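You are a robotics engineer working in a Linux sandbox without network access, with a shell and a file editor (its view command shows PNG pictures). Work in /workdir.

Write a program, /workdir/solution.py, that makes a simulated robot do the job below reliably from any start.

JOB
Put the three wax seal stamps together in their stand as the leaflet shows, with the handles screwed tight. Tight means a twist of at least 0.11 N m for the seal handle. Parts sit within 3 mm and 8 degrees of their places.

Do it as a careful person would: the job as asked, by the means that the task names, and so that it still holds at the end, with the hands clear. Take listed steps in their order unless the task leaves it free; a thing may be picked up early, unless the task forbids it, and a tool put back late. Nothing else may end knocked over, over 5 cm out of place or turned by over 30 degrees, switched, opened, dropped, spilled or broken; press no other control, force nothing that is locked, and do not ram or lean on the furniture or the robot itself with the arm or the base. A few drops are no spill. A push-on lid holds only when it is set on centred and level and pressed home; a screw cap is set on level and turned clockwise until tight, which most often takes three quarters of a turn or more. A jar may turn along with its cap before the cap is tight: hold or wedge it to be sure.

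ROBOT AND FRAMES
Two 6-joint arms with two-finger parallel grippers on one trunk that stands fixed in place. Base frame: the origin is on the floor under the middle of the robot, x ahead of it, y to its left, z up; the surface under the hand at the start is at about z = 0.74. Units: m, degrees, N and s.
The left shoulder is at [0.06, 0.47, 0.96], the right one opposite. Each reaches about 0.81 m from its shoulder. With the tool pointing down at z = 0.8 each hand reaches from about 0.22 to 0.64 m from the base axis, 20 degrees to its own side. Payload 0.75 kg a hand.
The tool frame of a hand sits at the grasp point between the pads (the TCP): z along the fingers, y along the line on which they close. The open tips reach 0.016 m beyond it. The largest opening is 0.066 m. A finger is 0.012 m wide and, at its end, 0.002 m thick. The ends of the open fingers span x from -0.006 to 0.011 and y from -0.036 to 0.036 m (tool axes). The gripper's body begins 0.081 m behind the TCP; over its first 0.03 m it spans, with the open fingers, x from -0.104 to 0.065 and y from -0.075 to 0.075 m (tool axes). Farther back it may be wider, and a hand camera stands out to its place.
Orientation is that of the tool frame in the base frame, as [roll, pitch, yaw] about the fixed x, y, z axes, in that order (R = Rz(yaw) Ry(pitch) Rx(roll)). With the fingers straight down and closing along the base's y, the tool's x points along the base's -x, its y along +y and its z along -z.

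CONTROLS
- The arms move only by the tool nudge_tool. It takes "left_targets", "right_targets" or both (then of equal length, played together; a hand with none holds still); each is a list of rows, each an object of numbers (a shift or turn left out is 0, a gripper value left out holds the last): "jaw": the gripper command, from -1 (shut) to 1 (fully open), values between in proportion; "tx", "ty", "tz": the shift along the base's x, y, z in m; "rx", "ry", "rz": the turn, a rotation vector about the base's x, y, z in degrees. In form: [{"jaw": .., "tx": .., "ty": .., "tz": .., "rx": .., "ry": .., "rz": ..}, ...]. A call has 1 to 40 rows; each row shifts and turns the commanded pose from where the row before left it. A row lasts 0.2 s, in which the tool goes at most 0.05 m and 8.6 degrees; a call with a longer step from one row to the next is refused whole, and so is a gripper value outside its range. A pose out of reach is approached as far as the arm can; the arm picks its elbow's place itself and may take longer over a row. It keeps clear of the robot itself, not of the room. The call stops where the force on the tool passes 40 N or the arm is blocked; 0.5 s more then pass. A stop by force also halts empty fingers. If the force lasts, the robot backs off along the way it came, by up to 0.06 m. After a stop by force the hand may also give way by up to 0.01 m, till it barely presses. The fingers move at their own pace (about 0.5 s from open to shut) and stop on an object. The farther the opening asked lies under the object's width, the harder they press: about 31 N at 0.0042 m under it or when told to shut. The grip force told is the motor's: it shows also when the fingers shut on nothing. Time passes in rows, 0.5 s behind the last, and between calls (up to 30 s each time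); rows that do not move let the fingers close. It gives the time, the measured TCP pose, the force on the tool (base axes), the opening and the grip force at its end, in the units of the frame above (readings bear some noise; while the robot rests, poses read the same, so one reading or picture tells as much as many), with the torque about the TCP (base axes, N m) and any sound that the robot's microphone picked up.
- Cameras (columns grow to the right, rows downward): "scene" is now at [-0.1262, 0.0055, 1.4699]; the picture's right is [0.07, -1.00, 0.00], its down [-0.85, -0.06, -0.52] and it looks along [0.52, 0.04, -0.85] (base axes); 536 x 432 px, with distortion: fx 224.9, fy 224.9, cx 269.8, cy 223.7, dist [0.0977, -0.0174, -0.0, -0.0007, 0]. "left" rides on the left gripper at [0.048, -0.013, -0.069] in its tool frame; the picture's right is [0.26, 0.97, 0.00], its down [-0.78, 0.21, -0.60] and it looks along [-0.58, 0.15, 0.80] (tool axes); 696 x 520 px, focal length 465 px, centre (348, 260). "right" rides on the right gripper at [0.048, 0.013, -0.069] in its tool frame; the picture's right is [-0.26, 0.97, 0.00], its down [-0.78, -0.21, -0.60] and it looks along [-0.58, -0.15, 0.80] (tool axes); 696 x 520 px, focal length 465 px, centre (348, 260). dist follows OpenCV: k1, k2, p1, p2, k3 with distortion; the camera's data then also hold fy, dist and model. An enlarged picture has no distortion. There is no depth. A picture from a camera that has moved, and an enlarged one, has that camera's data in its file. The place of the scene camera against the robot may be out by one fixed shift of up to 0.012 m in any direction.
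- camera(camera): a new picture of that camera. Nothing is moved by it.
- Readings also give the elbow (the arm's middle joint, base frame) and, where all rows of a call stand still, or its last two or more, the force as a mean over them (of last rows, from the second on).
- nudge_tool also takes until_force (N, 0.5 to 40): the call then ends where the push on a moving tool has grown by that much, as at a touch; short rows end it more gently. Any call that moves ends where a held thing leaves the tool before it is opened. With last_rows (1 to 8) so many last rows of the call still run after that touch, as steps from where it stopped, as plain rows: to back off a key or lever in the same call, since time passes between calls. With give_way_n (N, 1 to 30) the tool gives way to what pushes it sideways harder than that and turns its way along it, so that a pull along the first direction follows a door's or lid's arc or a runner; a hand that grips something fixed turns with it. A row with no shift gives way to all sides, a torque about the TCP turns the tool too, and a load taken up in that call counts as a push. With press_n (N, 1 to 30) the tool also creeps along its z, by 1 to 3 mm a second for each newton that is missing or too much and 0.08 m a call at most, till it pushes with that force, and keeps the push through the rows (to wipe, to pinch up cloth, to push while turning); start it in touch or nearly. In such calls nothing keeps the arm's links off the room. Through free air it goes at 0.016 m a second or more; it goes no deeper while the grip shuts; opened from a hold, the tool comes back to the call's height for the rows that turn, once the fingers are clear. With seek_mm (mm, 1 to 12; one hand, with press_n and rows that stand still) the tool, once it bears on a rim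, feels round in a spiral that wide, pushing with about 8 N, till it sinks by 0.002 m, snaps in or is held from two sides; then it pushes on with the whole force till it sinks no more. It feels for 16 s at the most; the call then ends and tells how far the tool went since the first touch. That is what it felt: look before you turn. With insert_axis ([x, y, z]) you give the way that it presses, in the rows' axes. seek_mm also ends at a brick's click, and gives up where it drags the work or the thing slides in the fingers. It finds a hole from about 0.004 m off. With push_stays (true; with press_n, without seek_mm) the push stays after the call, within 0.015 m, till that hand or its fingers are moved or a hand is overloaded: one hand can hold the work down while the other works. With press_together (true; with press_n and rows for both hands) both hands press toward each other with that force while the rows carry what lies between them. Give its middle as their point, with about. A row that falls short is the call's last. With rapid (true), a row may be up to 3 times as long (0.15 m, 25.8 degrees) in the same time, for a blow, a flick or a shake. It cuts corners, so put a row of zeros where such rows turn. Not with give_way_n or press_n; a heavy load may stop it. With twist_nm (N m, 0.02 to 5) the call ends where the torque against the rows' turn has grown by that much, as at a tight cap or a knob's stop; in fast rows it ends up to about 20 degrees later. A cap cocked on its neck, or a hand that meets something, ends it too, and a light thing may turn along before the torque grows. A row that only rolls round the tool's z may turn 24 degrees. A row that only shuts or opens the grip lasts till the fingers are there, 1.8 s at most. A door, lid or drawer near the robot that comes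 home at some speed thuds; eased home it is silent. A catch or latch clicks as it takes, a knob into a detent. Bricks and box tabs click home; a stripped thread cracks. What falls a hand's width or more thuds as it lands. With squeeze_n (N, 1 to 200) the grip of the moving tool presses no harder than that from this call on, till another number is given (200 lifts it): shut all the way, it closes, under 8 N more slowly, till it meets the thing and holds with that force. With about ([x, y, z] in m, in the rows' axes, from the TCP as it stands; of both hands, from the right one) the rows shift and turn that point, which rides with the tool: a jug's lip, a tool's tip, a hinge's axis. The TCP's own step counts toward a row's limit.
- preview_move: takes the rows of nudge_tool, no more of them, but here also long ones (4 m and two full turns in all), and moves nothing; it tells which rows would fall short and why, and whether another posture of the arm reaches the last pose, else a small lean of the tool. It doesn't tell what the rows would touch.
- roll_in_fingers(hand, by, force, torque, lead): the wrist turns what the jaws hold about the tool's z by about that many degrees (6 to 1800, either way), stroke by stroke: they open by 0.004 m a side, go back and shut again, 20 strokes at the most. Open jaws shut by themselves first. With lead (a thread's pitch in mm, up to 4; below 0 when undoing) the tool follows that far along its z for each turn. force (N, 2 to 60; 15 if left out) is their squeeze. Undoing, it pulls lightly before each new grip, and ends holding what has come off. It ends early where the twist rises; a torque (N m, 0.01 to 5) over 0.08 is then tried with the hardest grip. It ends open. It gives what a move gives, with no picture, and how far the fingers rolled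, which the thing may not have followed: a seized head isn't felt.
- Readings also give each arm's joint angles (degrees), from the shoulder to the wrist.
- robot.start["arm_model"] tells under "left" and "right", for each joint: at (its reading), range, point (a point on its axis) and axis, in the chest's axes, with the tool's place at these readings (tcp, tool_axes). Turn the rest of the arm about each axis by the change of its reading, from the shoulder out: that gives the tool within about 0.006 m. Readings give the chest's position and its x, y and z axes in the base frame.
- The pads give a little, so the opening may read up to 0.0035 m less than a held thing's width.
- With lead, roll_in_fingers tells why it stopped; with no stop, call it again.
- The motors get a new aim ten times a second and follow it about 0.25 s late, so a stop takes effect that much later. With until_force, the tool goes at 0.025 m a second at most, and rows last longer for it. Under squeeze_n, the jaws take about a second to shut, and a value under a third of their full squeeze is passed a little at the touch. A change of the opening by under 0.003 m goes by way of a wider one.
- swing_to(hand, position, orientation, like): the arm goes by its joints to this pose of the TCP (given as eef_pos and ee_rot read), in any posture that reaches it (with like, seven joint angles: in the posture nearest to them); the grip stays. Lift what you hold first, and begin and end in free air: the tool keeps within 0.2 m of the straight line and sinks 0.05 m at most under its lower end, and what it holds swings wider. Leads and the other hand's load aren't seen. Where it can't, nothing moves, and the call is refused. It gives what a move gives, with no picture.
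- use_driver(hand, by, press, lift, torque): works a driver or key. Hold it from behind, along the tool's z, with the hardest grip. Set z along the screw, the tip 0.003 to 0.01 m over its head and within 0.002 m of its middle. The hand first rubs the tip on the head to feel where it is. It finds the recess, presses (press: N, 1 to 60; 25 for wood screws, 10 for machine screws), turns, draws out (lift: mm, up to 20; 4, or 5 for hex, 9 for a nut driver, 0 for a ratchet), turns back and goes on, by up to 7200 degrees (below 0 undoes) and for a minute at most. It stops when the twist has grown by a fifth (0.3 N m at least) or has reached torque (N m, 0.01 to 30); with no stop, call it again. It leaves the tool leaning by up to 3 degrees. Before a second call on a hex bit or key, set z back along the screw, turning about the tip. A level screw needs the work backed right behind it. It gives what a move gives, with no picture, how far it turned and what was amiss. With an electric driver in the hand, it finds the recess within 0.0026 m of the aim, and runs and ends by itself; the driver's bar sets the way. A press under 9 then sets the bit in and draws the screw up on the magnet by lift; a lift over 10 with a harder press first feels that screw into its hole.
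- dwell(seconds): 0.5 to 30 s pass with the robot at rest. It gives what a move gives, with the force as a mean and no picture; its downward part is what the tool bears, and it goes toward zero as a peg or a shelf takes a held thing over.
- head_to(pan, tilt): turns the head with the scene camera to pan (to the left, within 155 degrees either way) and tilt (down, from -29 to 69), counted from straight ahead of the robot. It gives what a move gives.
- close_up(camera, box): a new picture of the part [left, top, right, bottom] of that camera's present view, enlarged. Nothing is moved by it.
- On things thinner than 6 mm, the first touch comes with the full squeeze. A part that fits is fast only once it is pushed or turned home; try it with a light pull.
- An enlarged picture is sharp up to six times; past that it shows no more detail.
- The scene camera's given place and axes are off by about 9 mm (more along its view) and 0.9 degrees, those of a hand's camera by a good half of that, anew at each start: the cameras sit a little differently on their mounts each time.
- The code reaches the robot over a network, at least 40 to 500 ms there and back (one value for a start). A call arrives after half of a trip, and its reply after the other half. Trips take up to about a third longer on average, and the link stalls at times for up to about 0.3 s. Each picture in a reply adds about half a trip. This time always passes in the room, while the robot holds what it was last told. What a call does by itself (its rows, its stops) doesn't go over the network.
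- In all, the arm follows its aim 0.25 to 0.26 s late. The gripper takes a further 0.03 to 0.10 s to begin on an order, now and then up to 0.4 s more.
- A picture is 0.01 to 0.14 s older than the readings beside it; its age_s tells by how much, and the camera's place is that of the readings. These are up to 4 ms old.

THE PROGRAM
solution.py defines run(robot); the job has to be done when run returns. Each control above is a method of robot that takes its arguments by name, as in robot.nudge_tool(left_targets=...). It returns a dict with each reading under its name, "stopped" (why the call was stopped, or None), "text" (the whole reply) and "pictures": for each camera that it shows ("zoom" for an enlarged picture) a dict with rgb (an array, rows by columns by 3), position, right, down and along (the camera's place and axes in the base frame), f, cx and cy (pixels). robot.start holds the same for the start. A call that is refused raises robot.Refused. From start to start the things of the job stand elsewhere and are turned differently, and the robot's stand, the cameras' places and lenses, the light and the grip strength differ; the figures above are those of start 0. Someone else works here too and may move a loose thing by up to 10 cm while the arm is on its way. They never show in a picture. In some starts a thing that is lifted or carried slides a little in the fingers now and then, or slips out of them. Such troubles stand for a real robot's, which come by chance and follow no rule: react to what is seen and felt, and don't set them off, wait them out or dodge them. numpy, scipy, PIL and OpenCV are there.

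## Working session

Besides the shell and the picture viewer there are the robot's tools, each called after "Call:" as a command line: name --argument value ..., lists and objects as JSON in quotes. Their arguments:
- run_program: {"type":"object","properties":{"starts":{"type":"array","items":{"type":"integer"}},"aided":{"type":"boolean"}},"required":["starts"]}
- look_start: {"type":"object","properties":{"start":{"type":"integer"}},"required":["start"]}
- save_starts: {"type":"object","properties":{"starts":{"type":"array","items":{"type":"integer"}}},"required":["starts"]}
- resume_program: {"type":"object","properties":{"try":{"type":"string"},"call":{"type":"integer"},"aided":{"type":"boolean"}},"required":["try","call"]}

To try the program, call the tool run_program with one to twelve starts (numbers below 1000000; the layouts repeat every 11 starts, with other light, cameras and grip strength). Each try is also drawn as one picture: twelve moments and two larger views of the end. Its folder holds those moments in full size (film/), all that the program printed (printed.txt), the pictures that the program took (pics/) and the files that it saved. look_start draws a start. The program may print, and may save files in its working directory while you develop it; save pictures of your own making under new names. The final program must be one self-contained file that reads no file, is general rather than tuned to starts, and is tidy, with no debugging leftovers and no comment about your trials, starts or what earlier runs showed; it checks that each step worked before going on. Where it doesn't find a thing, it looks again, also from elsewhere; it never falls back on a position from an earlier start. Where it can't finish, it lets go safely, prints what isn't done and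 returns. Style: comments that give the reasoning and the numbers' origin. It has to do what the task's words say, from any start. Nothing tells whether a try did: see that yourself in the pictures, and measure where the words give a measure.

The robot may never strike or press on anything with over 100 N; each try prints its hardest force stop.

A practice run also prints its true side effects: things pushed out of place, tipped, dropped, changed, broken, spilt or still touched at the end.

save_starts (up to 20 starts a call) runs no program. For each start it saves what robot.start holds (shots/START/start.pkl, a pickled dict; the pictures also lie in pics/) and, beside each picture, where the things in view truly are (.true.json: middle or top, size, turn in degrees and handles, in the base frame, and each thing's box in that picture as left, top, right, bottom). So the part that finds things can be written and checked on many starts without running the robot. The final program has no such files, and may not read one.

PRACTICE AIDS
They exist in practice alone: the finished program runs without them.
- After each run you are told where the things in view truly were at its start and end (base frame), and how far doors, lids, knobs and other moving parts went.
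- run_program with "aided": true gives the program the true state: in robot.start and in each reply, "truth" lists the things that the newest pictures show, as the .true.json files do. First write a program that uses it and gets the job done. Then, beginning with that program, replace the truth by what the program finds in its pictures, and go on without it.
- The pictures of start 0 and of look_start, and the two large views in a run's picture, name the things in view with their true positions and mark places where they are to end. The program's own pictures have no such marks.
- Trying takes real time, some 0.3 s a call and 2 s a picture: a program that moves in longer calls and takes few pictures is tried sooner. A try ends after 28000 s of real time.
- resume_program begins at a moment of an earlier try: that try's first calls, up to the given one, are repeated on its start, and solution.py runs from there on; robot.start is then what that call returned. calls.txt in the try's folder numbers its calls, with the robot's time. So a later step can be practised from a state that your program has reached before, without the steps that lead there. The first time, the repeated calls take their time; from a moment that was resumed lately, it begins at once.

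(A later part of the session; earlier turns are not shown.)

```bash
cd /workdir && cat src/h_plan.py
```

```text
# ---------------------------------------------------------------- room for the hand

PAD = np.array([3, 0, 11]) * MM   # the middle of the fingers' pads, in the tool frame
APPROACH = 45 * MM                # how far the open hand comes and goes along its fingers
SPARE = 16 * MM                   # how much wider than a part the fingers open

# The stand lies beyond the reach of a hand that points straight down, so the hand leans. All its
# poses are taken from this grid of azimuths and leans, in which the fingers close level.
STEP = 7.5 * DEG
AZIMUTHS = np.arange(48) * STEP
LEANS = np.arange(-55, 76, 5) * DEG
GRID = leaning(AZIMUTHS[:, None], LEANS)

# Costs are in points: 1 is a mild drawback, as of a joint near its limit or a near miss.
TRANSFER = 3.0   # for setting a part down and picking it up again
BLOCKED = 6.0    # for a loose part that has to be moved away first


def gripping(point, axes=GRID):
    return pose(axes, point - axes @ PAD)


def hand_balls(arm, opening):
    """The hand as balls in the tool frame: middle, radius, and the gap that is comfortable there."""
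    balls = [(x, y, -95, 16) for x in (-14, 14) for y in np.linspace(-62, 62, 7)]   # the fingers' rail
    balls += [(54, -14.5 * arm.sign, -78, 13), (36, -13 * arm.sign, -88, 8),        # the camera on its stalk
              (-85, 0, -115, 30), (-50, 0, -115, 22),                               # the block opposite
              (0, 0, -125, 40), (0, 0, -165, 42), (0, 0, -200, 50)]                 # motor and wrist
    sections = np.array([(-81, -27, 27, 0, 42), (-60, -29, 23, 4, 36), (-25, -16.6, 16.4, 4, 20.4), (16.8, -1.7, 8.3, 0, 1.6)])
    for z in (16.8, 11, 4, -4, -13, -25, -37, -49, -61, -72):
        x0, x1, y0, y1 = (np.interp(z, sections[:, 0], column) for column in sections.T[1:])
        skin = [(x, y1) for x in np.linspace(x0, x1, int((x1 - x0) / 9) + 2)]
        skin += itertools.product((x0, x1), (y0, (y0 + y1) / 2))
        balls += [(x, side * (y + opening / MM / 2), z, 0) for x, y in skin for side in (1, -1)]
    balls = np.array(balls) * MM
    # The fingertips' place is known best, as the camera watches them.
    return np.c_[balls, np.minimum(2 * MM + 0.12 * np.linalg.norm(balls[:, :3] - PAD, axis=1), 15 * MM)]


def sweeps(costs):
    """From the costs round a ring of azimuths (last axis), by how many steps the hand can turn clockwise."""
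    able = np.array([np.roll(costs < 5, k, -1) for k in range(17)])
    return np.logical_and.accumulate(able).sum(0) - 1


class Room:
    """What stands in the hands' way."""

    def __init__(self, world, without=None):
        self.table = world.table
        self.obstacles = {thing: (thing.kind.solids, thing.pose()) for thing in world.things
                          if thing is not without and thing.base not in world.arms}
        self.movable = [part for part in world.parts if part.loose]

    def add_hand(self, arm):
        self.obstacles[arm] = np.array([slab(70, 110, -80, 20), slab(175, 155, -150, -65, at=(-20, 0)),
                                        slab(100, 100, -250, -150)]), arm.pose()
        return self

    def leeway(self, tools, balls):
        """For each obstacle and tool pose, the least gap as a share of the comfortable one, at most 1."""
        flat = tools.reshape(-1, 4, 4)
        points = balls[:, :3] @ flat[:, :3, :3].swapaxes(1, 2) + flat[:, None, :3, 3]
        radius, comfort = balls[:, 3], balls[:, 4]
        floor = self.table + 25 * MM * (points[..., 0] < WORK_AREA[0, 0])   # the robot's own plate
        shares = {"table": ((points[..., 2] - floor - radius) / comfort).min(1)}
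        low, high = points.min(0) - (radius + comfort)[:, None], points.max(0) + (radius + comfort)[:, None]
        for owner, (solids, T) in self.obstacles.items():
            for solid in solids:
                middle, extent = apply(T, solid[:3]), np.abs(T[:3, :3]) @ solid[3:6]
                near = ((low < middle + extent) & (high > middle - extent)).all(1)
                if near.any():
                    x, y, z = np.moveaxis(np.abs((points[:, near] - middle) @ T[:3, :3]) - solid[3:6], -1, 0)
                    beside = np.hypot((x + solid[6]).clip(0), (y + solid[6]).clip(0)) - solid[6]
                    gap = np.hypot(beside.clip(0), z.clip(0)) - radius[near]
                    shares[owner] = np.minimum(shares.get(owner, 1), (gap / comfort[near]).min(1))
        return {owner: share.clip(0, 1).reshape(tools.shape[:-2]) for owner, share in shares.items()}

    def crowding(self, arm, tools, opening, approach=APPROACH):
        """What each obstacle adds to the cost of coming to these tool poses."""
        way = backed(tools[..., None, :, :], approach * np.array([[0], [0.5], [1]]))
        return {owner: np.where(share.min(-1) > 0.3, 4 * (1 - share.min(-1)) ** 2, BLOCKED if owner in self.movable else np.inf)
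                for owner, share in self.leeway(way, hand_balls(arm, opening)).items()}

    def costs(self, arm, tools, opening, approach=APPROACH):
        """The cost of coming to each tool pose along the fingers, and of rising from it."""
        cost = np.array(arm.strain(tools) + 0.2 * arm.strain(backed(tools, approach))
                        + 0.2 * arm.strain(arm.raised(tools, approach)))
        able = np.isfinite(cost)
        if able.any():
            cost[able] += sum(self.crowding(arm, tools[able], opening, approach).values())
        return cost

    def route(self, arm, goal):
        """Legs up, across and down to the goal, as low as clears everything by 2 cm: what slips falls less."""
        balls = hand_balls(arm, arm.width)[:, :4]
        if arm.load:
            points = np.unique((apply(arm.load.local, arm.load.shape.points) / (5 * MM)).round(), axis=0) * 5 * MM
            balls = np.vstack([balls, np.c_[points, np.zeros(len(points))]])
        balls = np.c_[balls, np.full(len(balls), 20 * MM)]
        start, routes = arm.pose(), []
        for height in max(start[2, 3], goal[2, 3]) + np.arange(16) * 15 * MM:
            a, b = (inverse(arm.shoulder, arm.raised(T, height - T[2, 3])).clip(*Arm.RANGE) for T in (start, goal))
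            way = forward(arm.shoulder, np.linspace(a, b, 2 * len(arm.between(a, b)) + 1))
            routes.append((min(share.min() for share in self.leeway(way, balls).values()), a, b))
            if routes[-1][0] == 1:
                break
        _, a, b = max(routes, key=lambda route: route[0])
        corners = [inverse(arm.shoulder, start), a, b, inverse(arm.shoulder, goal)]
        return [arm.between(a, b) for a, b in zip(corners, corners[1:]) if np.abs(a - b).max() > 0.1 * DEG]

    def viewpoint(self, arm, target, azimuth, lean, distance=0.25):
        """A tool pose from which the hand's camera looks at the target, about as wished; None if there is none."""
        tools = pose(GRID, target - GRID @ apply(arm.told_mount, UP * distance))
        cost = (self.costs(arm, tools, OPENING, 0) + (wrap(AZIMUTHS[:, None] - azimuth) / (25 * DEG)) ** 2
                + ((LEANS - lean) / (20 * DEG)) ** 2)
        balls = hand_balls(arm, OPENING)
        balls[:, 4] = 30 * MM
        able = np.isfinite(cost)
        if able.any():
            cost[able] += np.where(np.min(list(self.leeway(tools[able], balls).values()), 0) < 1, np.inf, 0)
        return tools[cheapest(cost)] if np.isfinite(cost.min()) else None

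    def spots(self, avoid):
        """A few free places on the table between the robot and the board, where both arms work at ease."""
        places = np.array([(x, y, self.table) for x in np.arange(0.27, 0.42, 0.02) for y in np.arange(-0.3, 0.31, 0.02)])
        worth = -2 * np.abs(places[:, 1])
        for owner, share in self.leeway(pose(p=places), np.array([[0, 0, 5 * MM, 0, 0.1]])).items():
            if owner != "table":
                worth -= np.where(share < 0.45, np.inf, 2 * (1 - share) ** 2)
        for point in avoid:
            worth[np.linalg.norm((places - point)[:, :2], axis=1) < 0.14] -= 10
        spots = []
        while len(spots) < 5 and np.isfinite(worth.max()):
            spots.append(places[worth.argmax()])
            worth[np.linalg.norm(places - spots[-1], axis=1) < 0.07] = -np.inf
        return np.array(spots)


def cheapest(costs):
    return np.unravel_index(np.argmin(costs), costs.shape)


# ---------------------------------------------------------------- planning a part's way to its seat

class Seat:
    """A part's place in the finished set: `local` on its base, which the part meets `entry` above there."""

    def __init__(self, parts, stand, below, local, entry, threaded=False):
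        self.parts, self.kind, self.stand, self.below = parts, parts[0].kind, stand, below
        self.local, self.entry, self.threaded = pose(p=local), entry, threaded
        self.part, self.done, self.tries = None, False, 0
        self.turned, self.twists = 0.0, []   # of a handle: how far so far, and against what at each stroke's end

    @property
    def die(self):
        """The seat of the die that carries this one."""
        return self.below.die if self.below else self

    @property
    def base(self):
        return self.die.part if self.below else self.stand

    def pose(self, values=None):
        return (self.base.pose(values) if self.base else self.die.pose(values)) @ self.local


def grip_point(kind, T):
    """Where the pads meet a part; on a lying one, high enough to keep the fingertips off the ground."""
    point = apply(T, UP * kind.grip)
    point[2] = max(point[2], apply(T, kind.shape.points)[:, 2].min() + 10 * MM)
    return point


class Plan:
    """The next grip on a part, chosen by the cost of all that has to follow.

    The lean of the fingers against the part's axis stays while it is held. Where no one grip suits
    both its present place and its seat, it is stood on a free spot and gripped again. A lying part is
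    stood up by a change of lean, after being laid down nearer if that is needed.
    Tables of costs are indexed by spot, arm, azimuth and lean.
    """

    def __init__(self, world, part, seat, avoid=()):
        self.part, self.kind, self.seat, self.arms = part, part.kind, seat, world.arms
        self.room, self.opening = Room(world, part), part.kind.width + SPARE
        self.spots = self.room.spots([seat.pose()[:3, 3], *avoid])
        self.period = max(1, round(self.kind.period / STEP))
        T = part.pose()
        self.upright, self.lying = lean_of(T) < 5 * DEG, lean_of(T) > 60 * DEG
        self.first = heading(T[:3, 0] if self.upright else -T[:3, 2])   # the part's own azimuths count from here
        self.axis = rz(-self.first) @ T[:3, 2]
        self.arm, self.axes, self.direct = None, None, False

        seating = self.table(seat.pose(), heading(seat.pose()[:3, 0]))
        seating += self.cramped(seating.swapaxes(1, 2)).swapaxes(1, 2)
        self.seating = seating.reshape(2, -1, self.period, len(LEANS)).min(1)[:, np.arange(48) % self.period]
        upright = np.array([self.table(pose(p=spot)) for spot in self.spots])
        self.from_upright = TRANSFER + np.stack(
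            [(np.roll(upright, -yaw, 2) + self.seating).min((1, 2, 3)) for yaw in range(48)], 1)
        self.standing = (upright.min(2) + self.from_upright.min(1)[:, None, None]).min(0)
        self.staging = self.standing_up(self.axis)
        if self.lying:
            self.rest = self.kind.resting(rz(-self.first) @ T[:3, :3])
            lying = np.array([self.table(shifted(self.rest, spot)) for spot in self.spots])
            self.from_lying = TRANSFER + np.stack(
                [(lying + self.askew(axis) + self.standing_up(axis)).min((1, 2, 3)) for axis in rz(AZIMUTHS) @ self.axis], 1)
            along, against = ((np.roll(lying, -side, 2) + self.from_lying[:, None, :, None]).min((0, 2))[:, None]
                              for side in (0, 24))
            self.staging = np.minimum(self.staging, np.where(np.cos(AZIMUTHS[:, None]) > 0, along, against))

    def choose(self, aside=False, filled=None):
        """Chooses the grip and returns its cost: for a move `aside` only, or with another seat `filled` first."""
        self.direct = self.upright and not aside
        if filled:
            self.room.obstacles[filled] = filled.kind.solids, filled.pose()
        costs = self.table(self.part.pose(), self.first) + self.askew(self.axis)
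        costs += np.minimum(self.staging, self.seating) if self.direct else self.staging
        self.room.obstacles.pop(filled, None)
        for arm, axes in self.part.failed_grips:   # a grip that has failed is avoided, with those within 15 degrees
            costs[self.arms.index(arm)] += 2 * np.exp(10 * (np.sum(rz(self.first) @ GRID * axes, (2, 3)) - 3))
        arm, azimuth, lean = cheapest(costs)
        self.arm, self.axes = self.arms[arm], rz(self.first) @ GRID[azimuth, lean]
        return costs.min()

    def table(self, T, first=0.0):
        """The cost of each arm's grips on the part at T. At a middling lean the camera sees most."""
        tools = gripping(grip_point(self.kind, T), rz(first) @ GRID)
        costs = np.array([self.room.costs(arm, tools, self.opening) for arm in self.arms])
        return costs + ((LEANS - 25 * DEG) / (50 * DEG)) ** 2

    def cramped(self, ring):
        """The cost of too little room to start a handle on its thread."""
        return np.interp(sweeps(ring) * STEP / DEG, (30, 45, 90), (20, 2, 0)) * self.seat.threaded

    @staticmethod
    def slant(axis):
        """Each grip's lean against a part's axis."""
        return wrap(LEANS + np.arctan2(axis[0] * np.cos(AZIMUTHS) + axis[1] * np.sin(AZIMUTHS), axis[2])[:, None])

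    def askew(self, axis):
        """The cost of fingers that don't close square to the axis, or that meet a die's base."""
        off = np.arcsin(np.abs(GRID[..., 1] @ axis))
        return np.where((off < 25 * DEG) & (np.abs(self.slant(axis)) < self.kind.slant), (off / (10 * DEG)) ** 2, np.inf)

    def standing_up(self, axis):
        """The cost that follows each grip if the part is stood on a spot, if need be a little tilted."""
        tilt = (self.slant(axis)[..., None] - LEANS) / max(self.kind.sway, 2.6 * DEG)
        cost = (self.standing[:, None, None] + np.where(np.abs(tilt) <= 1, tilt ** 2 * (self.kind.sway > 0), np.inf)).min(-1)
        return np.where(np.abs(GRID[..., 1] @ axis) < np.sin(8 * DEG), cost, np.inf)

    def grip(self):
        return gripping(grip_point(self.kind, self.part.pose()), self.axes)

    def destination(self, local):
        """For the part held at `local`: where to put it, and whether that is its seat; None if nowhere."""
        yaws, options = pose(rz(AZIMUTHS), self.spots[:, None]), []
        for share in (0, -0.5, 0.5, -1, 1) if self.kind.sway else (0,):
            options.append((yaws @ self.kind.resting(rot(local[1, :3] * share * self.kind.sway)), self.from_upright + share ** 2))
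        if self.lying:
            options.append((yaws @ self.rest, self.from_lying))
        if self.direct:
            options.append((self.seat.pose() @ pose(rz(AZIMUTHS[::self.period])), 0))
        best = np.inf, None, False
        for targets, later in options:
            cost, seated = self.room.costs(self.arm, targets @ inv(local), self.opening), targets.ndim == 3
            cost += self.cramped(cost) if seated else np.minimum(later, 100)
            if cost.min() < best[0]:
                best = cost.min(), targets[cheapest(cost)], seated
        return best[1:]

    def blockers(self):
        """The loose parts in the way of the grip, or of putting the part down."""
        grip = self.grip()
        local = inv(grip) @ self.part.pose()
        target = self.destination(local)[0]
        tools = np.array([grip] if target is None else [grip, target @ inv(local)])
        return [owner for owner, cost in self.room.crowding(self.arm, tools, self.opening).items() if cost.max() == BLOCKED]
```

```bash
cd /workdir && cat src/i_job.py
```

```text
# ---------------------------------------------------------------- the job

SQUEEZE = 24          # N; about the most that the fingers give
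TIGHT = 0.11          # N m, from the task
MOST_TRIES = 12       # transfers and attempts spent on one seat
HOVER = 12 * MM       # how far over its destination a part is first looked at; more than it slides in the fingers


class Trouble(Exception):
    """A step didn't come out as it should."""


class Job:
    def __init__(self, robot):
        self.world = world = World(robot)
        self.belief, self.arms, self.stand = world.belief, world.arms, world.stand
        dies = [Seat([die], self.stand, None, (0, y, POCKET_FLOOR), STAND_TOP - POCKET_FLOOR)
                for die, (y, _, _) in zip(world.dies, STAMPS)]
        collars = [Seat(world.collars, self.stand, die, UP * BOSS, STUD - BOSS) for die in dies]
        # A handle slides 3 mm onto the stud before the thread begins.
        handles = [Seat([handle], self.stand, collar, UP * (STUD - 3 * MM), 3 * MM, threaded=True)
                   for handle, collar in zip(world.handles, collars)]
        # The leaflet's order. The middle handle goes first, as the outer ones would hem in its strokes.
        self.seats = [row[k] for row, order in ((dies, (0, 2, 1)), (collars, (0, 2, 1)), (handles, (1, 0, 2))) for k in order]
        self.upset = False

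    # ------------------------------------------------ moving about

    def other(self, arm):
        return self.arms[1 - self.arms.index(arm)]

    def travel(self, arm, goal):
        arm.parked = False
        arm.go(*Room(self.world).add_hand(self.other(arm)).route(arm, goal))

    def park(self, arm):
        """Takes the hand to its own side, out of the other's way and out of the scene camera's view."""
        place = pose(DOWN, (0.3, 0.42 * arm.sign, 0.98))
        if not arm.parked and arm.aim is not None:
            self.travel(arm, place)
        if not arm.synced:
            arm.swing(place)
        arm.parked = True

    def back_off(self, arm):
        arm.go(arm.straight(arm.pose(), backed(arm.pose(), APPROACH), 12 * MM))

    def lift(self, arm, by):
        arm.go(arm.straight(arm.pose(), arm.raised(arm.pose(), by), 8 * MM))

    def lower(self, arm, height):
        """Lowers the held part till it bears, and tells how far above that height it came to rest."""
        tool = arm.pose()
        way = arm.straight(tool, shifted(tool, UP * (height - 2 * MM - arm.load.pose()[2, 3])), 3 * MM)
        Move(arm).through(way).press(1.5, rows=2).wait(1).run()
        return arm.load.pose()[2, 3] - height

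    # ------------------------------------------------ looking

    def take_post(self, arm, target, azimuth, lean, distance=0.25):
        """Turns a hand's camera on the target; False if there is no room for that."""
        tool = Room(self.world).add_hand(self.other(arm)).viewpoint(arm, target, azimuth, lean, distance)
        if tool is not None:
            if arm.width < OPENING - 5 * MM:
                Move(arm).open(OPENING).run()
            self.travel(arm, tool)
        return tool is not None

    def overlook(self):
        for arm in self.arms:
            self.park(arm)
        return self.world.overlook(np.array(list(itertools.product(*WORK_AREA.T, (TABLE, TABLE + 0.06)))))

    def begin(self):
        """Finds the stand and the parts, and how far the arms and their cameras lie off their readings."""
        world = self.world
        for tilt in (48, 54, 42):   # the first has the work area in the middle of the picture
            world.link.call("head_to", pan=0, tilt=tilt)
            search = Search(world, self.overlook())
            search.large(self.stand, (0.5, 0.62))
            if self.stand.found:
                break
        else:
            raise Trouble("the stand is nowhere in sight")
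        world.board.put(self.stand, BOARD_FROM_STAND, covariance([MM, MM, 0.2 * MM], np.array([0.05, 0.05, 0.4]) * DEG))
        world.see(search.shot, world.board)
        search.take_stock()
        search.large(world.leaflet, (0.75, 0.85))
        search.parts()
        for arm in self.arms:
            if not (world.find_mount(arm) or world.find_mount(arm)):
                raise Trouble(f"the {arm.name} camera doesn't show the fingers")
            middle = apply(self.stand.pose(), UP * STAND_TOP)
            for turn, lean in ((25, 0), (-25, 25)):
                if self.take_post(arm, middle, heading(middle - arm.shoulder) + arm.sign * turn * DEG, lean * DEG):
                    shot = world.shoot(arm)
                    if world.see(shot, self.stand):
                        world.see(shot, world.board)
            self.park(arm)
        self.search()

    def survey(self):
        """Checks from above that the loose parts are still in their places, and looks for those that aren't."""
        shot = self.overlook()
        self.world.see(shot, self.stand)
        for part in self.world.parts:
            if part.loose:
                self.belief.loosen(part, covariance([MM, MM, 0], [0, 0, 2 * DEG]))
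                part.found = bool(self.world.see(shot, part))
        Search(self.world, shot).parts()

    def search(self):
        """Looks with the hands' cameras for parts that the scene camera doesn't show."""
        for x, y in itertools.product((0.64, 0.48, 0.32), (0.08, -0.08, 0.3, -0.28)):
            if all(part.found for part in self.world.parts):
                return
            arm, target = self.arms[y < 0], np.array([x, y, self.world.table])
            self.park(self.other(arm))
            if self.take_post(arm, target, heading(target - arm.shoulder), 0, 0.3):
                shot = self.world.shoot(arm)
                self.world.see(shot, self.stand)
                Search(self.world, shot).parts()

    def lose(self, part, why):
        """Forgets where a part is, and with it those that sat on it."""
        part.found = False
        for seat in self.seats:
            if seat.part is part or seat.part and seat.below and not seat.below.part:
                seat.part.found, seat.part, seat.done = False, None, False
        raise Trouble(f"the {part} {why}")

    def see_stamp(self, shot, seat):
        """Learns where the stand is, and the parts that are in place under this seat."""
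        self.world.see(shot, self.stand)
        for below in dict.fromkeys((seat.die, seat.below)) if seat.below else ():
            if self.world.see(shot, below.part) is False:
                self.lose(below.part, "has left its seat")

    def see_load(self, shot, arm):
        """Learns how the part sits in the fingers, where it may have slid or turned."""
        part = arm.load
        for shift, turn in ((MM, 2 * DEG), (5 * MM, 12 * DEG)):
            self.belief.loosen(part, covariance(shift * np.array([1, 0.1, 1]), turn * np.array([0.2, 1, 0.2]),
                                                about=part.local[:3, 2] * part.kind.grip))
            if self.world.see(shot, part, least=0.35):
                return
        raise Trouble(f"the {part} doesn't show in the fingers")

    # ------------------------------------------------ picking up and putting down

    def reach_for(self, arm, part, axes, opening, seat=None):
        """Brings the open fingers round a part, looking twice on the way. False if it proves to be hemmed in."""
        world, planned = self.world, part.pose()

        def goal():
            turn = 0 if seat else rotvec(part.pose()[:3, :3] @ planned[:3, :3].T)[2]
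            return gripping(grip_point(part.kind, (seat or part).pose()), rz(turn) @ axes)

        def look():
            shot = world.shoot(arm)
            if seat:
                self.see_stamp(shot, seat)
            if not world.see(shot, part):
                self.lose(part, "isn't where it was")
            return shot

        self.park(self.other(arm))
        Move(arm).open(opening).run()
        self.travel(arm, backed(goal(), APPROACH))
        if part.loose:
            self.belief.loosen(part, covariance([2 * MM, 2 * MM, 0.2 * MM], [0, 0, 3 * DEG]))
        shot = look()
        for thing in [self.stand] + world.parts:
            if thing is not part and thing.loose and norm((thing.pose() - planned)[:3, 3]) < 0.15:
                if world.see(shot, thing) is False and thing is not self.stand:
                    self.lose(thing, "isn't where it was")
        if max(Room(world, part).crowding(arm, goal(), opening).values()) >= BLOCKED:
            return False
        lined_up = backed(goal(), APPROACH - 10 * MM)
        arm.go(np.vstack([arm.straight(arm.pose(), lined_up, 10 * MM), arm.straight(lined_up, goal(), 8 * MM)]))
        look()
        for _ in range(2):
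            if norm(apply(goal(), PAD) - apply(arm.pose(), PAD)) > 1.3 * MM:
                arm.go(arm.straight(arm.pose(), goal(), 4 * MM))
        return True

    def check_grip(self, arm, part):
        if not -4.5 * MM < arm.width - part.kind.width < 7 * MM:   # the pads give by up to 3.5 mm
            arm.load = None
            self.lose(part, "isn't in the fingers")

    def pick(self, plan):
        arm, part = plan.arm, plan.part
        if not self.reach_for(arm, part, plan.axes, plan.opening):
            return False
        Move(arm).shut().run(squeeze_n=SQUEEZE)
        self.check_grip(arm, part)
        # The pads push the part into the middle between them, and turn it square to them.
        T = inv(arm.pose()) @ part.pose()
        grip, axis = apply(T, UP * part.kind.grip) * [1, 0, 1], unit(T[:3, 2] * [1, 0, 1])
        askew = np.cross(T[:3, 2], axis)
        axes = np.array([np.cross([0, 1, 0], axis), [0, 1, 0], axis]).T
        part.put(arm, pose(rot(askew) @ T[:3, :3], grip - axis * part.kind.grip),
                 covariance(np.array([1, 0.4, 1]) * MM, [DEG + 0.6 * norm(askew), 2 * DEG, 3 * DEG], axes, axis * part.kind.grip))
        arm.load = part
        self.lift(arm, 25 * MM)
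        self.check_grip(arm, part)
        return True

    def put(self, plan):
        """Takes the held part to its seat, or to a spot on the way; anew if it has slid in the fingers."""
        arm, part, seat = plan.arm, plan.part, plan.seat
        for _ in range(3):
            before = part.local
            target, seated = plan.destination(before)
            if target is None:
                raise Trouble(f"there is no room to put the {part} down")
            self.travel(arm, shifted(target @ inv(before), UP * (HOVER + seated * seat.entry)))
            self.check_grip(arm, part)
            shot = self.world.shoot(arm)
            self.see_load(shot, arm)
            if norm(change(part.local, before)[3:]) < 5 * DEG:
                break
        if seated:
            self.see_stamp(shot, seat)
            self.insert(arm, seat, inv(seat.pose()) @ target)
        else:
            self.set_down(arm, target)

    def release(self, arm, base, T, doubt):
        """Lets go, draws back, and returns a shot of the part, which is expected at T."""
        part, arm.load = arm.load, None
        part.put(base, T, doubt)
        Move(arm).press(0).open(part.kind.width + SPARE).run()
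        self.back_off(arm)
        return self.world.shoot(arm)

    def set_down(self, arm, target):
        part = arm.load
        arm.go(arm.straight(arm.pose(), shifted(target @ inv(part.local), UP * 6 * MM), 6 * MM))
        self.lower(arm, target[2, 3])
        T, upright = part.pose(), lean_of(target) < 45 * DEG
        T = pose(rot(np.cross(T[:3, 2], UP)) @ T[:3, :3] if upright else T[:3, :3], T[:3, 3])
        T[2, 3] -= apply(T, part.shape.points)[:, 2].min()
        tilt = 0.3 * DEG if upright else 5 * DEG
        shot = self.release(arm, None, T, covariance([3 * MM, 3 * MM, 0.3 * MM if upright else MM], [tilt, tilt, 6 * DEG]))
        if not self.world.see(shot, part):
            self.lose(part, "didn't stay where it was put")

    def insert(self, arm, seat, spin):
        """Lines the part up with its seat, turned by `spin`, and lowers it in."""
        part, helper = arm.load, self.other(arm)
        # A camera tells distance badly, and can't see a handle's foot under the fingers. So the other
        # hand watches from the side.
        watched = self.take_post(helper, apply(seat.pose(), UP * seat.entry),
                                 heading(-arm.pose()[:3, 0]) + arm.sign * 90 * DEG, 30 * DEG)

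        def goal():
            return shifted(seat.pose() @ spin, UP * (seat.entry + 4 * MM)) @ inv(part.local)

        def watch():
            if watched:
                shot = self.world.shoot(helper, zoom=2.5)
                self.see_stamp(shot, seat)
                self.world.see(shot, part)

        for _ in range(3):
            arm.go(arm.straight(arm.pose(), goal(), 4 * MM))
            if seat.below:   # a die has play in its pocket
                self.belief.loosen(seat.base, covariance([0.3 * MM, 0.3 * MM, 0], [0, 0, DEG]))
            shot = self.world.shoot(arm)
            self.see_stamp(shot, seat)
            self.see_load(shot, arm)
            watch()
            if norm(change(goal(), arm.pose())[3:]) > 1.2 * DEG:
                arm.go(arm.straight(arm.pose(), goal(), 4 * MM))
            arm.trim(part.local[:3, 3], seat.pose()[:3, 3], 0.4 * MM)
            self.lower(arm, seat.pose()[2, 3])
            if seat.threaded:
                watch()
            off = (part.pose() - seat.pose())[:3, 3]
            if off[2] < min(seat.entry / 2, 4 * MM) and norm(off[:2]) < 3 * MM:
                break
            self.lift(arm, seat.entry + 4 * MM - off[2])
        else:
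            raise Trouble(f"the {part} doesn't go into its seat")
        if seat.threaded:   # a first stroke before letting go, so that the thread holds it upright
            self.park(helper)
            ring = pose(rz(AZIMUTHS), part.pose()[:3, 3]) @ shifted(arm.pose(), -part.pose()[:3, 3])
            steps = max(1, sweeps(Room(self.world).costs(arm, ring, part.kind.width + SPARE))[0])
            Move(arm).through(inverse(arm.shoulder, ring[:-steps - 1:-1]), down=2).wait(1).run()
            seat.turned, seat.twists = steps * STEP, []
        shot = self.release(arm, seat.base, seat.local @ spin, covariance([0.7 * MM, 0.7 * MM, 2 * MM], 2.5 * DEG))
        self.see_stamp(shot, seat)
        if not self.world.see(shot, part):
            self.lose(part, "didn't stay in its seat")
        off = change(part.local, seat.local @ spin)
        if norm(off[:2]) > 2.5 * MM or off[2] > 2 * MM or norm(off[3:5]) > 6 * DEG:
            part.put(None, shifted(part.pose(), -UP * self.world.table), covariance(MM, 2 * DEG))
            raise Trouble(f"the {part} sits askew")
        seat.part, seat.done = part, not seat.threaded
        if seat.done:   # it lies flat on what carries it
            part.put(seat.base, nudged(seat.local @ spin, off * [1, 1, 0, 0, 0, 1]),
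                     covariance([0.3 * MM, 0.3 * MM, 0.1 * MM], np.array([0.2, 0.2, 1]) * DEG))

    # ------------------------------------------------ screwing

    def screw(self, seat):
        """Turns a handle home in strokes. The hand leans, so it swings round the handle's axis to do that."""
        part, world = seat.part, self.world
        opening, room = part.kind.width + SPARE / 2, Room(world, part)
        tools = gripping(grip_point(part.kind, seat.pose())).swapaxes(0, 1)
        costs = np.array([room.costs(arm, tools, opening, 0) for arm in self.arms])
        steps = sweeps(costs)
        mean = sum(np.where(k <= steps, np.roll(costs, k, -1), 0) for k in range(17)) / (steps + 1).clip(1)
        total = mean + 40 / steps.clip(0.01) + 0.2 * np.array([room.costs(arm, tools, opening) for arm in self.arms])
        best = cheapest(total)
        arm, axes, steps = self.arms[best[0]], tools[best[1:]][:3, :3], steps[best]
        if steps < 3 or not self.reach_for(arm, part, axes, opening, seat):
            raise Trouble(f"there is no room to turn the {part}")
        while not self.is_tight(seat):
            if seat.turned > 2700 * DEG:
                raise Trouble(f"the {part} doesn't get tight")
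            arc = inverse(arm.shoulder, gripping(grip_point(part.kind, seat.pose()), rz(-AZIMUTHS[:steps + 1]) @ axes))
            Move(arm).shut().through(arc[1:], down=1).wait(1).run(squeeze_n=SQUEEZE)
            self.check_grip(arm, part)
            seat.turned += steps * STEP
            seat.twists.append(arm.reading("torque")[2])
            Move(arm).press(0).open(opening).through(arc[-2::-1]).wait(1).run()
            if len(seat.twists) % 4 == 0:
                self.see_handle(world.shoot(arm), seat)
        self.back_off(arm)
        self.see_handle(world.shoot(arm), seat)
        seat.done = True

    def see_handle(self, shot, seat):
        self.belief.loosen(self.stand, covariance([0.3 * MM, 0.3 * MM, 0], [0, 0, 0.2 * DEG]))
        self.belief.loosen(seat.base, covariance([0.3 * MM, 0.3 * MM, 0], [0, 0, 2 * DEG]))
        self.belief.loosen(seat.part, covariance([0.2 * MM, 0.2 * MM, 2 * MM], [0.5 * DEG, 0.5 * DEG, 0]))
        self.see_stamp(shot, seat)
        if not self.world.see(shot, seat.part):
            self.lose(seat.part, "has left its stud")

    def is_tight(self, seat):
        return seat.turned > 1900 * DEG

    # ------------------------------------------------ the order of things

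    def plan_for(self, part, avoid=()):
        return Plan(self.world, part, next(seat for seat in self.seats if part in seat.parts and not seat.part), avoid)

    def next_move(self, seat):
        """The plan for this seat's part, or for a part that has to be moved before it."""
        plans = [Plan(self.world, part, seat) for part in seat.parts if part.loose]
        if not plans:
            seat.tries += MOST_TRIES // 2
            raise Trouble(f"no {seat.kind.name} is in sight")
        costs = [plan.choose() for plan in plans]
        plan, cost = plans[np.argmin(costs)], min(costs)
        for part in self.world.parts:   # one that lies behind the seat is fetched while it can be
            if part.loose and part is not plan.part and norm((part.pose() - seat.pose())[:3, 3]) < 0.15:
                early = self.plan_for(part)
                later, now = early.choose(filled=seat), early.choose(aside=True)
                if now < later:
                    plan, cost = early, now
                    break
        avoid = []
        while np.isfinite(cost) and len(avoid) < 3:
            blockers = plan.blockers()
            if not blockers:
                return plan
            avoid.append(plan.part.pose()[:3, 3])
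            plan = self.plan_for(blockers[0], avoid)
            cost = plan.choose(aside=True)
        seat.tries += MOST_TRIES // 2
        raise Trouble(f"the {plan.part} is out of reach")

    def transfer(self, plan):
        grip = plan.arm, plan.axes
        plan.part.failed_grips.append(grip)
        if self.pick(plan):
            self.put(plan)
            plan.part.failed_grips.clear()

    def recover(self):
        """After trouble: gets the hands clear and empty, and takes stock."""
        for arm in self.arms:
            if arm.load and arm.width < arm.load.kind.width - 4.5 * MM:
                arm.load.found, arm.load = False, None
            if arm.load:
                self.lift(arm, 30 * MM)
            elif not arm.parked:
                Move(arm).open(max(arm.width + SPARE / 2, 36 * MM)).run()
                self.back_off(arm)
        for arm in self.arms:
            if not arm.load or not arm.synced:
                self.park(arm)
        for arm in self.arms:
            if arm.load:
                plan = self.plan_for(arm.load)
                plan.arm = arm
                self.put(plan)
        self.survey()
        self.search()

    def assemble(self):
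        for _ in range(80):
            waiting = [seat for seat in self.seats
                       if not seat.done and seat.tries < MOST_TRIES and (not seat.below or seat.below.done)]
            try:
                if self.upset:
                    self.recover()
                    self.upset = False
                elif not waiting:
                    return
                else:
                    seat = waiting[0]
                    seat.tries += 1
                    if seat.part:
                        self.screw(seat)
                    else:
                        self.transfer(self.next_move(seat))
            except (Trouble, Halted) as trouble:
                print(f"Trouble: {trouble}.")
                self.upset = True


def run(robot):
    job = Job(robot)
    try:
        job.begin()
        job.assemble()
    except (Trouble, Halted) as trouble:
        print(f"Stopped: {trouble}.")
    for arm in job.arms:
        job.park(arm)
    undone = [seat.kind.name for seat in job.seats if not seat.done]
    print("Not done: " + ", ".join(undone) if undone else "All three stamps stand assembled and tight.")
```

```bash
cd /workdir && cat src/a_geom.py src/b_view.py
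```

```text
import itertools

import cv2
import numpy as np
from scipy.spatial.transform import Rotation

MM = 0.001
DEG = np.pi / 180
UP = np.array([0.0, 0.0, 1.0])


# ---------------------------------------------------------------- poses (4x4 matrices, or arrays of them)

def rot(vector):
    """Rotation matrix of a rotation vector (radians)."""
    return cv2.Rodrigues(np.asarray(vector, float))[0]


def rotvec(R):
    return Rotation.from_matrix(R[:3, :3]).as_rotvec()


def turn_about(axis, angle):
    """Rotation matrices about x, y or z (0, 1, 2), one for each angle given."""
    i, j = (axis + 1) % 3, (axis + 2) % 3
    R = np.zeros(np.shape(angle) + (3, 3))
    R[..., axis, axis] = 1
    R[..., i, i] = R[..., j, j] = np.cos(angle)
    R[..., j, i], R[..., i, j] = np.sin(angle), -np.sin(angle)
    return R


def ry(angle):
    return turn_about(1, angle)


def rz(angle):
    return turn_about(2, angle)


def pose(R=np.eye(3), p=(0, 0, 0)):
    T = np.zeros(np.broadcast_shapes(np.shape(R)[:-2], np.shape(p)[:-1]) + (4, 4))
    T[..., :3, :3], T[..., :3, 3], T[..., 3, 3] = R, p, 1
    return T


def inv(T):
    return pose(T[:3, :3].T, -T[:3, :3].T @ T[:3, 3])


def apply(T, points):
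    return np.asarray(points) @ T[:3, :3].T + T[:3, 3]


def shifted(T, d):
    return pose(T[..., :3, :3], T[..., :3, 3] + d)


def backed(T, distance):
    """T drawn back along its own z."""
    return shifted(T, -distance * T[..., :3, 2])


def nudged(T, d):
    """T shifted by d[:3] and turned about its own origin by d[3:], both in the outer frame."""
    return pose(rot(d[3:]) @ T[:3, :3], T[:3, 3] + d[:3])


def change(T, T0):
    """The d for which nudged(T0, d) is T."""
    return np.r_[T[:3, 3] - T0[:3, 3], rotvec(T[:3, :3] @ T0[:3, :3].T)]


def wrap(a, period=2 * np.pi):
    return (a + period / 2) % period - period / 2


def unit(v):
    return v / (np.linalg.norm(v, axis=-1, keepdims=True) + 1e-12)


def norm(v):
    return float(np.linalg.norm(v))


def heading(v):
    return float(np.arctan2(v[1], v[0]))


def lean_of(T):
    """Angle between a pose's z axis and the vertical."""
    return float(np.arccos(np.clip(T[2, 2], -1, 1)))


# ---------------------------------------------------------------- shapes

def circle(radius, n=32):
    a = 2 * np.pi * np.arange(n) / n
    return radius * np.c_[np.cos(a), np.sin(a)]


def rectangle(length, width):
    return np.array([[1, -1], [1, 1], [-1, 1], [-1, -1]]) * [length / 2, width / 2]


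def ring(polygon, z):
    return np.c_[polygon, np.full(len(polygon), z)]


class Shape:
    """A body made of convex blocks, with lines drawn on them; it tells which edges an eye sees."""

    def __init__(self):
        self.points = np.zeros((0, 3))
        self.planes = np.zeros((0, 4))      # outward normal and offset of each face
        self.edges = np.zeros((0, 4), int)  # two points, two faces
        self.crease = np.zeros(0, bool)     # seen also where it isn't on the outline
        self.owner = np.zeros(0, int)       # the block that an edge belongs to
        self.mouth = np.zeros(0, int)       # the pocket that it lies in, or -1
        self.blocks, self.mouths = [], []

    def _add(self, points, edges, crease, mouth=-1):
        edges = np.array(edges) + [len(self.points), len(self.points), 0, 0]
        self.points = np.vstack([self.points, points])
        self.edges = np.vstack([self.edges, edges])
        self.crease = np.r_[self.crease, crease].astype(bool)
        self.owner = np.r_[self.owner, np.full(len(edges), len(self.blocks) - 1)]
        self.mouth = np.r_[self.mouth, np.full(len(edges), mouth)]

    def block(self, rings, creases=True):
        """Adds the convex skin over rings of equally many points, given counter-clockwise from below up."""
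        rings = np.array(rings)
        m, n = rings.shape[:2]
        after = np.roll(rings, -1, axis=1)
        normals = unit(np.cross(after[1:] - rings[:-1], rings[1:] - after[:-1])).reshape(-1, 3)
        ends = [sign * unit(np.cross(rings[k], after[k]).sum(0)) for k, sign in ((0, -1), (-1, 1))]
        normals = np.vstack([normals, ends])
        offsets = np.sum(normals * np.vstack([rings[:-1].reshape(-1, 3), rings[0, 0], rings[-1, 0]]), 1)
        first, bottom, top = len(self.planes), (m - 1) * n, (m - 1) * n + 1
        edges = []
        for k, i in itertools.product(range(m), range(n)):
            edges.append((k * n + i, k * n + (i + 1) % n,
                          (k - 1) * n + i if k else bottom, k * n + i if k < m - 1 else top))
            if k < m - 1:
                edges.append((k * n + i, (k + 1) * n + i, k * n + (i - 1) % n, k * n + i))
        edges = np.array(edges)
        sharp = np.sum(normals[edges[:, 2]] * normals[edges[:, 3]], 1) < np.cos(40 * DEG)
        self.planes = np.vstack([self.planes, np.c_[normals, offsets]])
        self.blocks.append((slice(first, len(self.planes)), slice(len(self.points), len(self.points) + m * n)))
        self._add(rings.reshape(-1, 3), edges + [0, 0, first, first], sharp & creases)
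        return self

    def turned(self, profile, creases=True):
        """Adds a round block from (radius, height) pairs in mm."""
        return self.block([ring(circle(r * MM), z * MM) for r, z in profile], creases)

    def _face(self, normal):
        faces = self.blocks[-1][0]
        return faces.start + int(np.argmax(self.planes[faces, :3] @ normal))

    def mark(self, loop, normal):
        """Draws a closed line on the last block's face with that normal."""
        n, face = len(loop), self._face(normal)
        self._add(loop, [(i, (i + 1) % n, face, face) for i in range(n)], np.ones(n))
        return self

    def sink(self, mouth, throat, floor):
        """Sinks a pocket into the last block's top. Its lead-in is shaded almost like the top, so the
        mouth counts as an edge only where it hides what lies behind."""
        n, top, first = len(mouth), self._face(UP), len(self.planes)
        for upper, lower in ((mouth, throat), (throat, floor)):
            normals = unit(np.cross(np.roll(upper, -1, 0) - upper, lower - upper))
            self.planes = np.vstack([self.planes, np.c_[normals, np.sum(normals * upper, 1)]])
        self.mouths.append((mouth, throat))
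        i = np.arange(n)
        lead, wall, line = first + i, first + n + i, np.c_[i, (i + 1) % n]
        self._add(mouth, np.c_[line, np.full(n, top), lead], np.zeros(n))
        self._add(throat, np.c_[line, lead, lead], np.ones(n), len(self.mouths) - 1)
        self._add(floor, np.c_[line, wall, wall], np.ones(n), len(self.mouths) - 1)
        return self

    def hides(self, points, eye, owner=None):
        """Which of the points lie behind a block, other than their own, as seen from the eye."""
        hidden = np.zeros(len(points), bool)
        for k, (faces, _) in enumerate(self.blocks):
            normals, offsets = self.planes[faces, :3], self.planes[faces, 3]
            here = points @ normals.T - offsets + 0.05 * MM
            there = normals @ eye - offsets
            cross = here / np.where(np.abs(here - there) < 1e-12, 1e-12, here - there)
            enter = np.where(here > 0, np.where(there > 0, 2.0, cross), 0.0).max(1)
            leave = np.where((here <= 0) & (there > 0), cross, 1.0).min(1)
            hidden |= (enter < leave) & (True if owner is None else owner != k)
        return hidden

    def seen_edges(self, eye, step):
        """Points about every `step` along the edges in sight: edge numbers and fractions along them."""
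        front = self.planes[:, :3] @ eye > self.planes[:, 3]
        a, b = front[self.edges[:, 2]], front[self.edges[:, 3]]
        ids = np.flatnonzero((a != b) | (a & self.crease))
        start, end = self.points[self.edges[ids, 0]], self.points[self.edges[ids, 1]]
        length = np.linalg.norm(np.cross(end - start, unit(start - eye)), axis=1) + 1e-9
        total = np.cumsum(length)
        s = np.arange(step / 2, total[-1], step)
        k = np.searchsorted(total, s)
        ids, along = ids[k], 1 - (total[k] - s) / length[k]
        points = start[k] + along[:, None] * (end[k] - start[k])
        keep = ~self.hides(points, eye, self.owner[ids])
        for number, rims in enumerate(self.mouths):
            i = np.flatnonzero(self.mouth[ids] == number)
            for rim in rims:
                t = (rim[0, 2] - points[i, 2]) / (eye[2] - points[i, 2])
                at = (points[i] + t[:, None] * (eye - points[i]))[:, None, :2] - rim[:, :2]
                side = (np.roll(rim, -1, 0) - rim)[:, :2]
                keep[i] &= (side[:, 0] * at[..., 1] - side[:, 1] * at[..., 0] > -1e-9).all(1)
        return ids[keep], along[keep]

    def on_edges(self, ids, along):
        """The points and directions that seen_edges names."""
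        start, end = self.points[self.edges[ids, 0]], self.points[self.edges[ids, 1]]
        return start + along[:, None] * (end - start), unit(end - start)


# ---------------------------------------------------------------- fitting shapes to pictures

class View:
    """One picture with its colour gradients. Poses that it is given are in the camera's frame."""

    def __init__(self, picture):
        self.rgb = np.ascontiguousarray(picture["rgb"][..., :3])
        self.height, self.width = self.rgb.shape[:2]
        self.f = picture["f"]
        self.centre = np.array([picture["cx"], picture["cy"]]) - 0.5   # to array indices
        axes = np.array([picture["right"], picture["down"], picture["along"]]).T
        self.told = pose(Rotation.from_matrix(axes).as_matrix(), picture["position"])
        # Logarithms make an edge on the dark stand count like one on the bright board. The two
        # colour channels are blind to shadows, so they weigh more.
        r, g, b = np.moveaxis(np.log(self.rgb.astype(np.float32) + 24), 2, 0)
        self.tone = np.dstack([cv2.GaussianBlur((r + 2 * g + b) / 4, (0, 0), 1.0),
                               cv2.GaussianBlur(1.5 * (r - g), (0, 0), 1.4),
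                               cv2.GaussianBlur(1.2 * ((r + g) / 2 - b), (0, 0), 1.4)])
        self.gx = cv2.Scharr(self.tone, -1, 1, 0) / 32
        self.gy = cv2.Scharr(self.tone, -1, 0, 1) / 32
        # An edge has to stand out from the grain, which the median gradient measures.
        grain = np.median(np.sqrt((self.gx[::4, ::4] ** 2 + self.gy[::4, ::4] ** 2).sum(2)))
        self.faint = max(0.008, 2.0 * float(grain))
        self.free = np.ones((self.height, self.width), np.uint8)
        self.free[:2] = self.free[-2:] = self.free[:, :2] = self.free[:, -2:] = 0
        if "covered" in picture:
            self.free &= cv2.erode(picture["covered"].astype(np.uint8), np.ones((7, 7)))
        self._maps = {}

    def tint(self, name):
        """From 0 to 1, how surely each pixel has that colour. Wood stays under 0.5 and 0.6 in the two
        colour channels, and a colour cast moves them by about 0.1."""
        red, yellow = self.tone[..., 1], self.tone[..., 2]
        excess = {"red": red - 0.55, "teal": -red - 0.25, "gold": np.minimum(yellow - 0.6, 0.9 - red)}[name]
        return np.clip(excess / 0.25, 0, 1)

    def roundness(self, radius):
        """High where edges of all directions lie within that radius, as at a small round thing."""
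        xx, xy, yy = (self.gx ** 2).sum(2), (self.gx * self.gy).sum(2), (self.gy ** 2).sum(2)
        xx, xy, yy = (cv2.GaussianBlur(m / (xx + yy + (2 * self.faint) ** 2), (0, 0), 0.7 * radius) for m in (xx, xy, yy))
        return (xx + yy) / 2 - np.hypot((xx - yy) / 2, xy)

    def project(self, points):
        return self.centre + self.f * points[..., :2] / np.maximum(points[..., 2:], 1e-3)

    def ray(self, pixel):
        return unit(np.r_[(np.asarray(pixel) - self.centre) / self.f, 1])

    def silhouette(self, shape, T, grow=0):
        mask = np.zeros((self.height, self.width), np.uint8)
        for _, points in shape.blocks:
            points = apply(T, shape.points[points])
            if points[:, 2].min() > 2 * MM:
                hull = cv2.convexHull(np.clip(self.project(points), -3e4, 3e4).astype(np.float32))
                cv2.fillConvexPoly(mask, np.round(hull * 4).astype(np.int32), 1, shift=2)
        if grow:
            kernel = cv2.getStructuringElement(cv2.MORPH_ELLIPSE, (2 * abs(grow) + 1,) * 2)
            mask = (cv2.dilate if grow > 0 else cv2.erode)(mask, kernel)
        return mask > 0

    def is_free(self, pixels):
        u, v = np.round(pixels).astype(int).T
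        inside = (u >= 0) & (u < self.width) & (v >= 0) & (v < self.height)
        return inside & (self.free[v.clip(0, self.height - 1), u.clip(0, self.width - 1)] > 0)

    def outline(self, shape, T, others=(), spacing=3.0, clip=True):
        """The shape's edges in sight: points in space, pixels, and the edges' normals in the picture."""
        eye = inv(T)[:3, 3]
        ids, along = shape.seen_edges(eye, spacing * max(norm(eye), 0.08) / self.f)
        points, tangents = shape.on_edges(ids, along)
        points, tangents = apply(T, points), tangents @ T[:3, :3].T
        pixels = self.project(points)
        keep = np.flatnonzero((points[:, 2] > 0.015) & (self.is_free(pixels) if clip else True))
        for other, where in others:
            back = inv(where)
            keep = keep[~other.hides(apply(back, points[keep]), back[:3, 3])]
        points, pixels = points[keep], pixels[keep]
        way = unit(self.project(points + 1e-4 * tangents[keep]) - pixels)
        self.sampled = ids[keep], along[keep]
        return points, pixels, np.c_[way[:, 1], -way[:, 0]]

    def find_edges(self, pixels, normals, reach):
        """Along each normal: the offsets tried, and the strength (0 to 1) of the edges found at them."""
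        s = np.arange(-np.ceil(reach) - 1, np.ceil(reach) + 1.1, 0.5 if reach < 6 else 1.0)
        at = (pixels[:, None] + s[:, None] * normals[:, None]).astype(np.float32)
        gx, gy = (cv2.remap(g, at, None, cv2.INTER_LINEAR) for g in (self.gx, self.gy))
        nx, ny = normals[:, 0, None, None], normals[:, 1, None, None]
        across = np.linalg.norm(nx * gx + ny * gy, axis=2)
        clean = np.maximum(across - 1.5 * np.linalg.norm(ny * gx - nx * gy, axis=2), 0)[:, 1:-1]
        before, here, after = across[:, :-2], across[:, 1:-1], across[:, 2:]
        peak = (here > before) & (here >= after) & (cv2.remap(self.free, at, None, cv2.INTER_NEAREST)[:, 1:-1] > 0)
        bend = np.minimum(before - 2 * here + after, -1e-9)
        offsets = s[1:-1] + (s[1] - s[0]) * np.clip(0.5 * (before - after) / bend, -0.5, 0.5)
        return offsets, np.where(peak, clean ** 2 / (clean ** 2 + self.faint ** 2) * (1 + clean / (clean + 0.05)) / 2, 0)

    def match(self, pixels, normals, reach):
        """For each point the offset of its likeliest edge, and a weight that fades with that offset."""
        offsets, strength = self.find_edges(pixels, normals, 2 * reach)
        worth = strength * np.exp(-0.5 * (offsets / reach) ** 2)
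        best = np.arange(len(pixels)), worth.argmax(1)
        return offsets[best], worth[best]

    def jacobian(self, points, normals, origin):
        """Pixels that edge points move along their normals, by shift and by turn about the origin."""
        z = points[:, 2:]
        by_shift = self.f / z * np.c_[normals, -np.sum(normals * points[:, :2], 1, keepdims=True) / z]
        return np.c_[by_shift, np.cross(points - origin, by_shift)]

    def edge_maps(self, blur):
        """For twelve directions, how well each pixel passes for an edge with that normal."""
        if blur not in self._maps:
            xx, xy, yy = (self.gx ** 2).sum(2), (self.gx * self.gy).sum(2), (self.gy ** 2).sum(2)
            kernel = cv2.getStructuringElement(cv2.MORPH_ELLIPSE, (2 * blur + 1,) * 2)
            maps = []
            for a in np.arange(12) * np.pi / 12:
                across = np.maximum(np.cos(a) ** 2 * xx + np.sin(2 * a) * xy + np.sin(a) ** 2 * yy, 0)
                clean = np.maximum(np.sqrt(across) - 1.5 * np.sqrt(np.maximum(xx + yy - across, 0)), 0)
                clean = (clean ** 2 / (clean ** 2 + (1.5 * self.faint) ** 2)).astype(np.float32)
                wide = (cv2.dilate(clean, kernel) + cv2.GaussianBlur(clean, (0, 0), 0.7)) / 2
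                maps.append(np.where(self.free > 0, 255 * wide, UNSEEN).astype(np.uint8))
            self._maps[blur] = np.pad(maps, ((0, 0), (BORDER, BORDER), (BORDER, BORDER)), constant_values=UNSEEN)
        return self._maps[blur]

    def slide(self, shape, T, reach, others=(), blur=2, most=160):
        """Slides the shape's outline over the picture by up to `reach` pixels: best score, and its pose."""
        points, pixels, normals = self.outline(shape, T, others, clip=False)
        reach = int(min(reach, BORDER // 2))
        near = (np.abs(pixels - [self.width / 2, self.height / 2])
                < np.array([self.width, self.height]) / 2 + reach - 2).all(1)
        if near.sum() < 8:
            return 0.0, T
        take = np.flatnonzero(near)
        take = take[np.linspace(0, len(take) - 1, min(most, len(take))).astype(int)]
        maps = self.edge_maps(blur)
        bins = np.round(np.arctan2(normals[take, 1], normals[take, 0]) * 12 / np.pi).astype(int) % 12
        total = np.zeros((2 * reach + 1,) * 2, np.float32)
        for k, (u, v) in zip(bins, np.round(pixels[take]).astype(int) + BORDER - reach):
            total += maps[k, v:v + 2 * reach + 1, u:u + 2 * reach + 1]
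        _, score, _, best = cv2.minMaxLoc(total)
        middle = pixels[take].mean(0)
        swing = rot(np.cross(self.ray(middle), self.ray(middle + best - reach)))
        return score / 255 / len(take), pose(swing) @ T


UNSEEN = 40   # of 255, what a hidden stretch of outline scores: about as much as chance gives one in sight
BORDER = 240  # pixels round the edge maps, for outlines that slide out of the picture


def stitched(pictures):
    """One picture out of enlarged ones that a camera took from one place."""
    f = max(p["f"] for p in pictures)
    corners = np.array([(np.array([(0, 0), p["rgb"].shape[1::-1]]) - (p["cx"], p["cy"])) * f / p["f"] for p in pictures])
    centre = -corners.min((0, 1))
    size = tuple(np.ceil(corners.max((0, 1)) + centre).astype(int).tolist())
    total = 0
    for picture, (u, v) in zip(pictures, corners[:, 0] + centre):
        scale = f / picture["f"]
        inward = [np.minimum(np.arange(n), np.arange(n)[::-1]) for n in picture["rgb"].shape[:2]]
        weight = np.minimum.outer(*inward).astype(np.float32)[..., None]   # fades the seams
        warp = np.array([[scale, 0, u + (scale - 1) / 2], [0, scale, v + (scale - 1) / 2]])
        total = total + cv2.warpAffine(np.dstack([picture["rgb"][..., :3] * weight, weight]), warp, size)
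    rgb = (total[..., :3] / np.maximum(total[..., 3:], 1e-6)).round().astype(np.uint8)
    return dict(pictures[0], rgb=rgb, covered=total[..., 3] > 0, f=f, cx=centre[0], cy=centre[1])


class Fit:
    """A shape's pose as fitted to edges, with what the edges tell of it and how many were found."""

    def __init__(self, T, information, support, count):
        self.T, self.information, self.support, self.count = T, information, support, count
        self.surprise = 0.0   # squared distance from the expected pose, in standard deviations


def fit_pose(sights, T, prior, reaches=(6, 4, 3, 2, 1.5, 1.2, 1.2), others=(), expected=None):
    """Pulls shapes that share one pose onto the edges of views from one place; `sights` pairs them.

    `prior` is the information (6x6) that holds the pose near `expected`; `reaches` are in pixels.
    """
    expected = T if expected is None else expected
    information, support, count = np.zeros((6, 6)), 0.0, 0
    for reach in reaches:
        rows = []
        for view, shape in sights:
            points, pixels, normals = view.outline(shape, T, others)
            if len(points) >= 8:
                offsets, weights = view.match(pixels, normals, reach)
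                # Neighbouring points err alike, and bevels blur an edge by about 0.1 mm: a point
                # is worth much less than its own sharpness suggests.
                error = np.hypot(0.35, 0.1 * MM * view.f / points[:, 2]) * 4 * max(1, reach / 2)
                rows.append(np.c_[view.jacobian(points, normals, T[:3, 3]), offsets, weights, error])
        if not rows:
            return Fit(T, np.zeros((6, 6)), 0.0, 0)
        rows = np.vstack(rows)
        J, offsets, weights, error = rows[:, :6], rows[:, 6], rows[:, 7], rows[:, 8]
        step = np.zeros(6)
        for _ in range(3):
            w = weights / error ** 2 / (1 + ((offsets - J @ step) / (0.6 * reach)) ** 2)
            information = J.T @ (w[:, None] * J)
            step = np.linalg.solve(information + prior, J.T @ (w * offsets) - prior @ change(T, expected))
        T = nudged(T, step)
        support, count = float(np.mean(weights)), len(weights)
    return Fit(T, information, support, count)


def spread(shift, turn):
    """Information of a pose known to within that shift and turn."""
    return np.diag(1 / np.r_[np.broadcast_to(shift, 3), np.broadcast_to(turn, 3)] ** 2)
```

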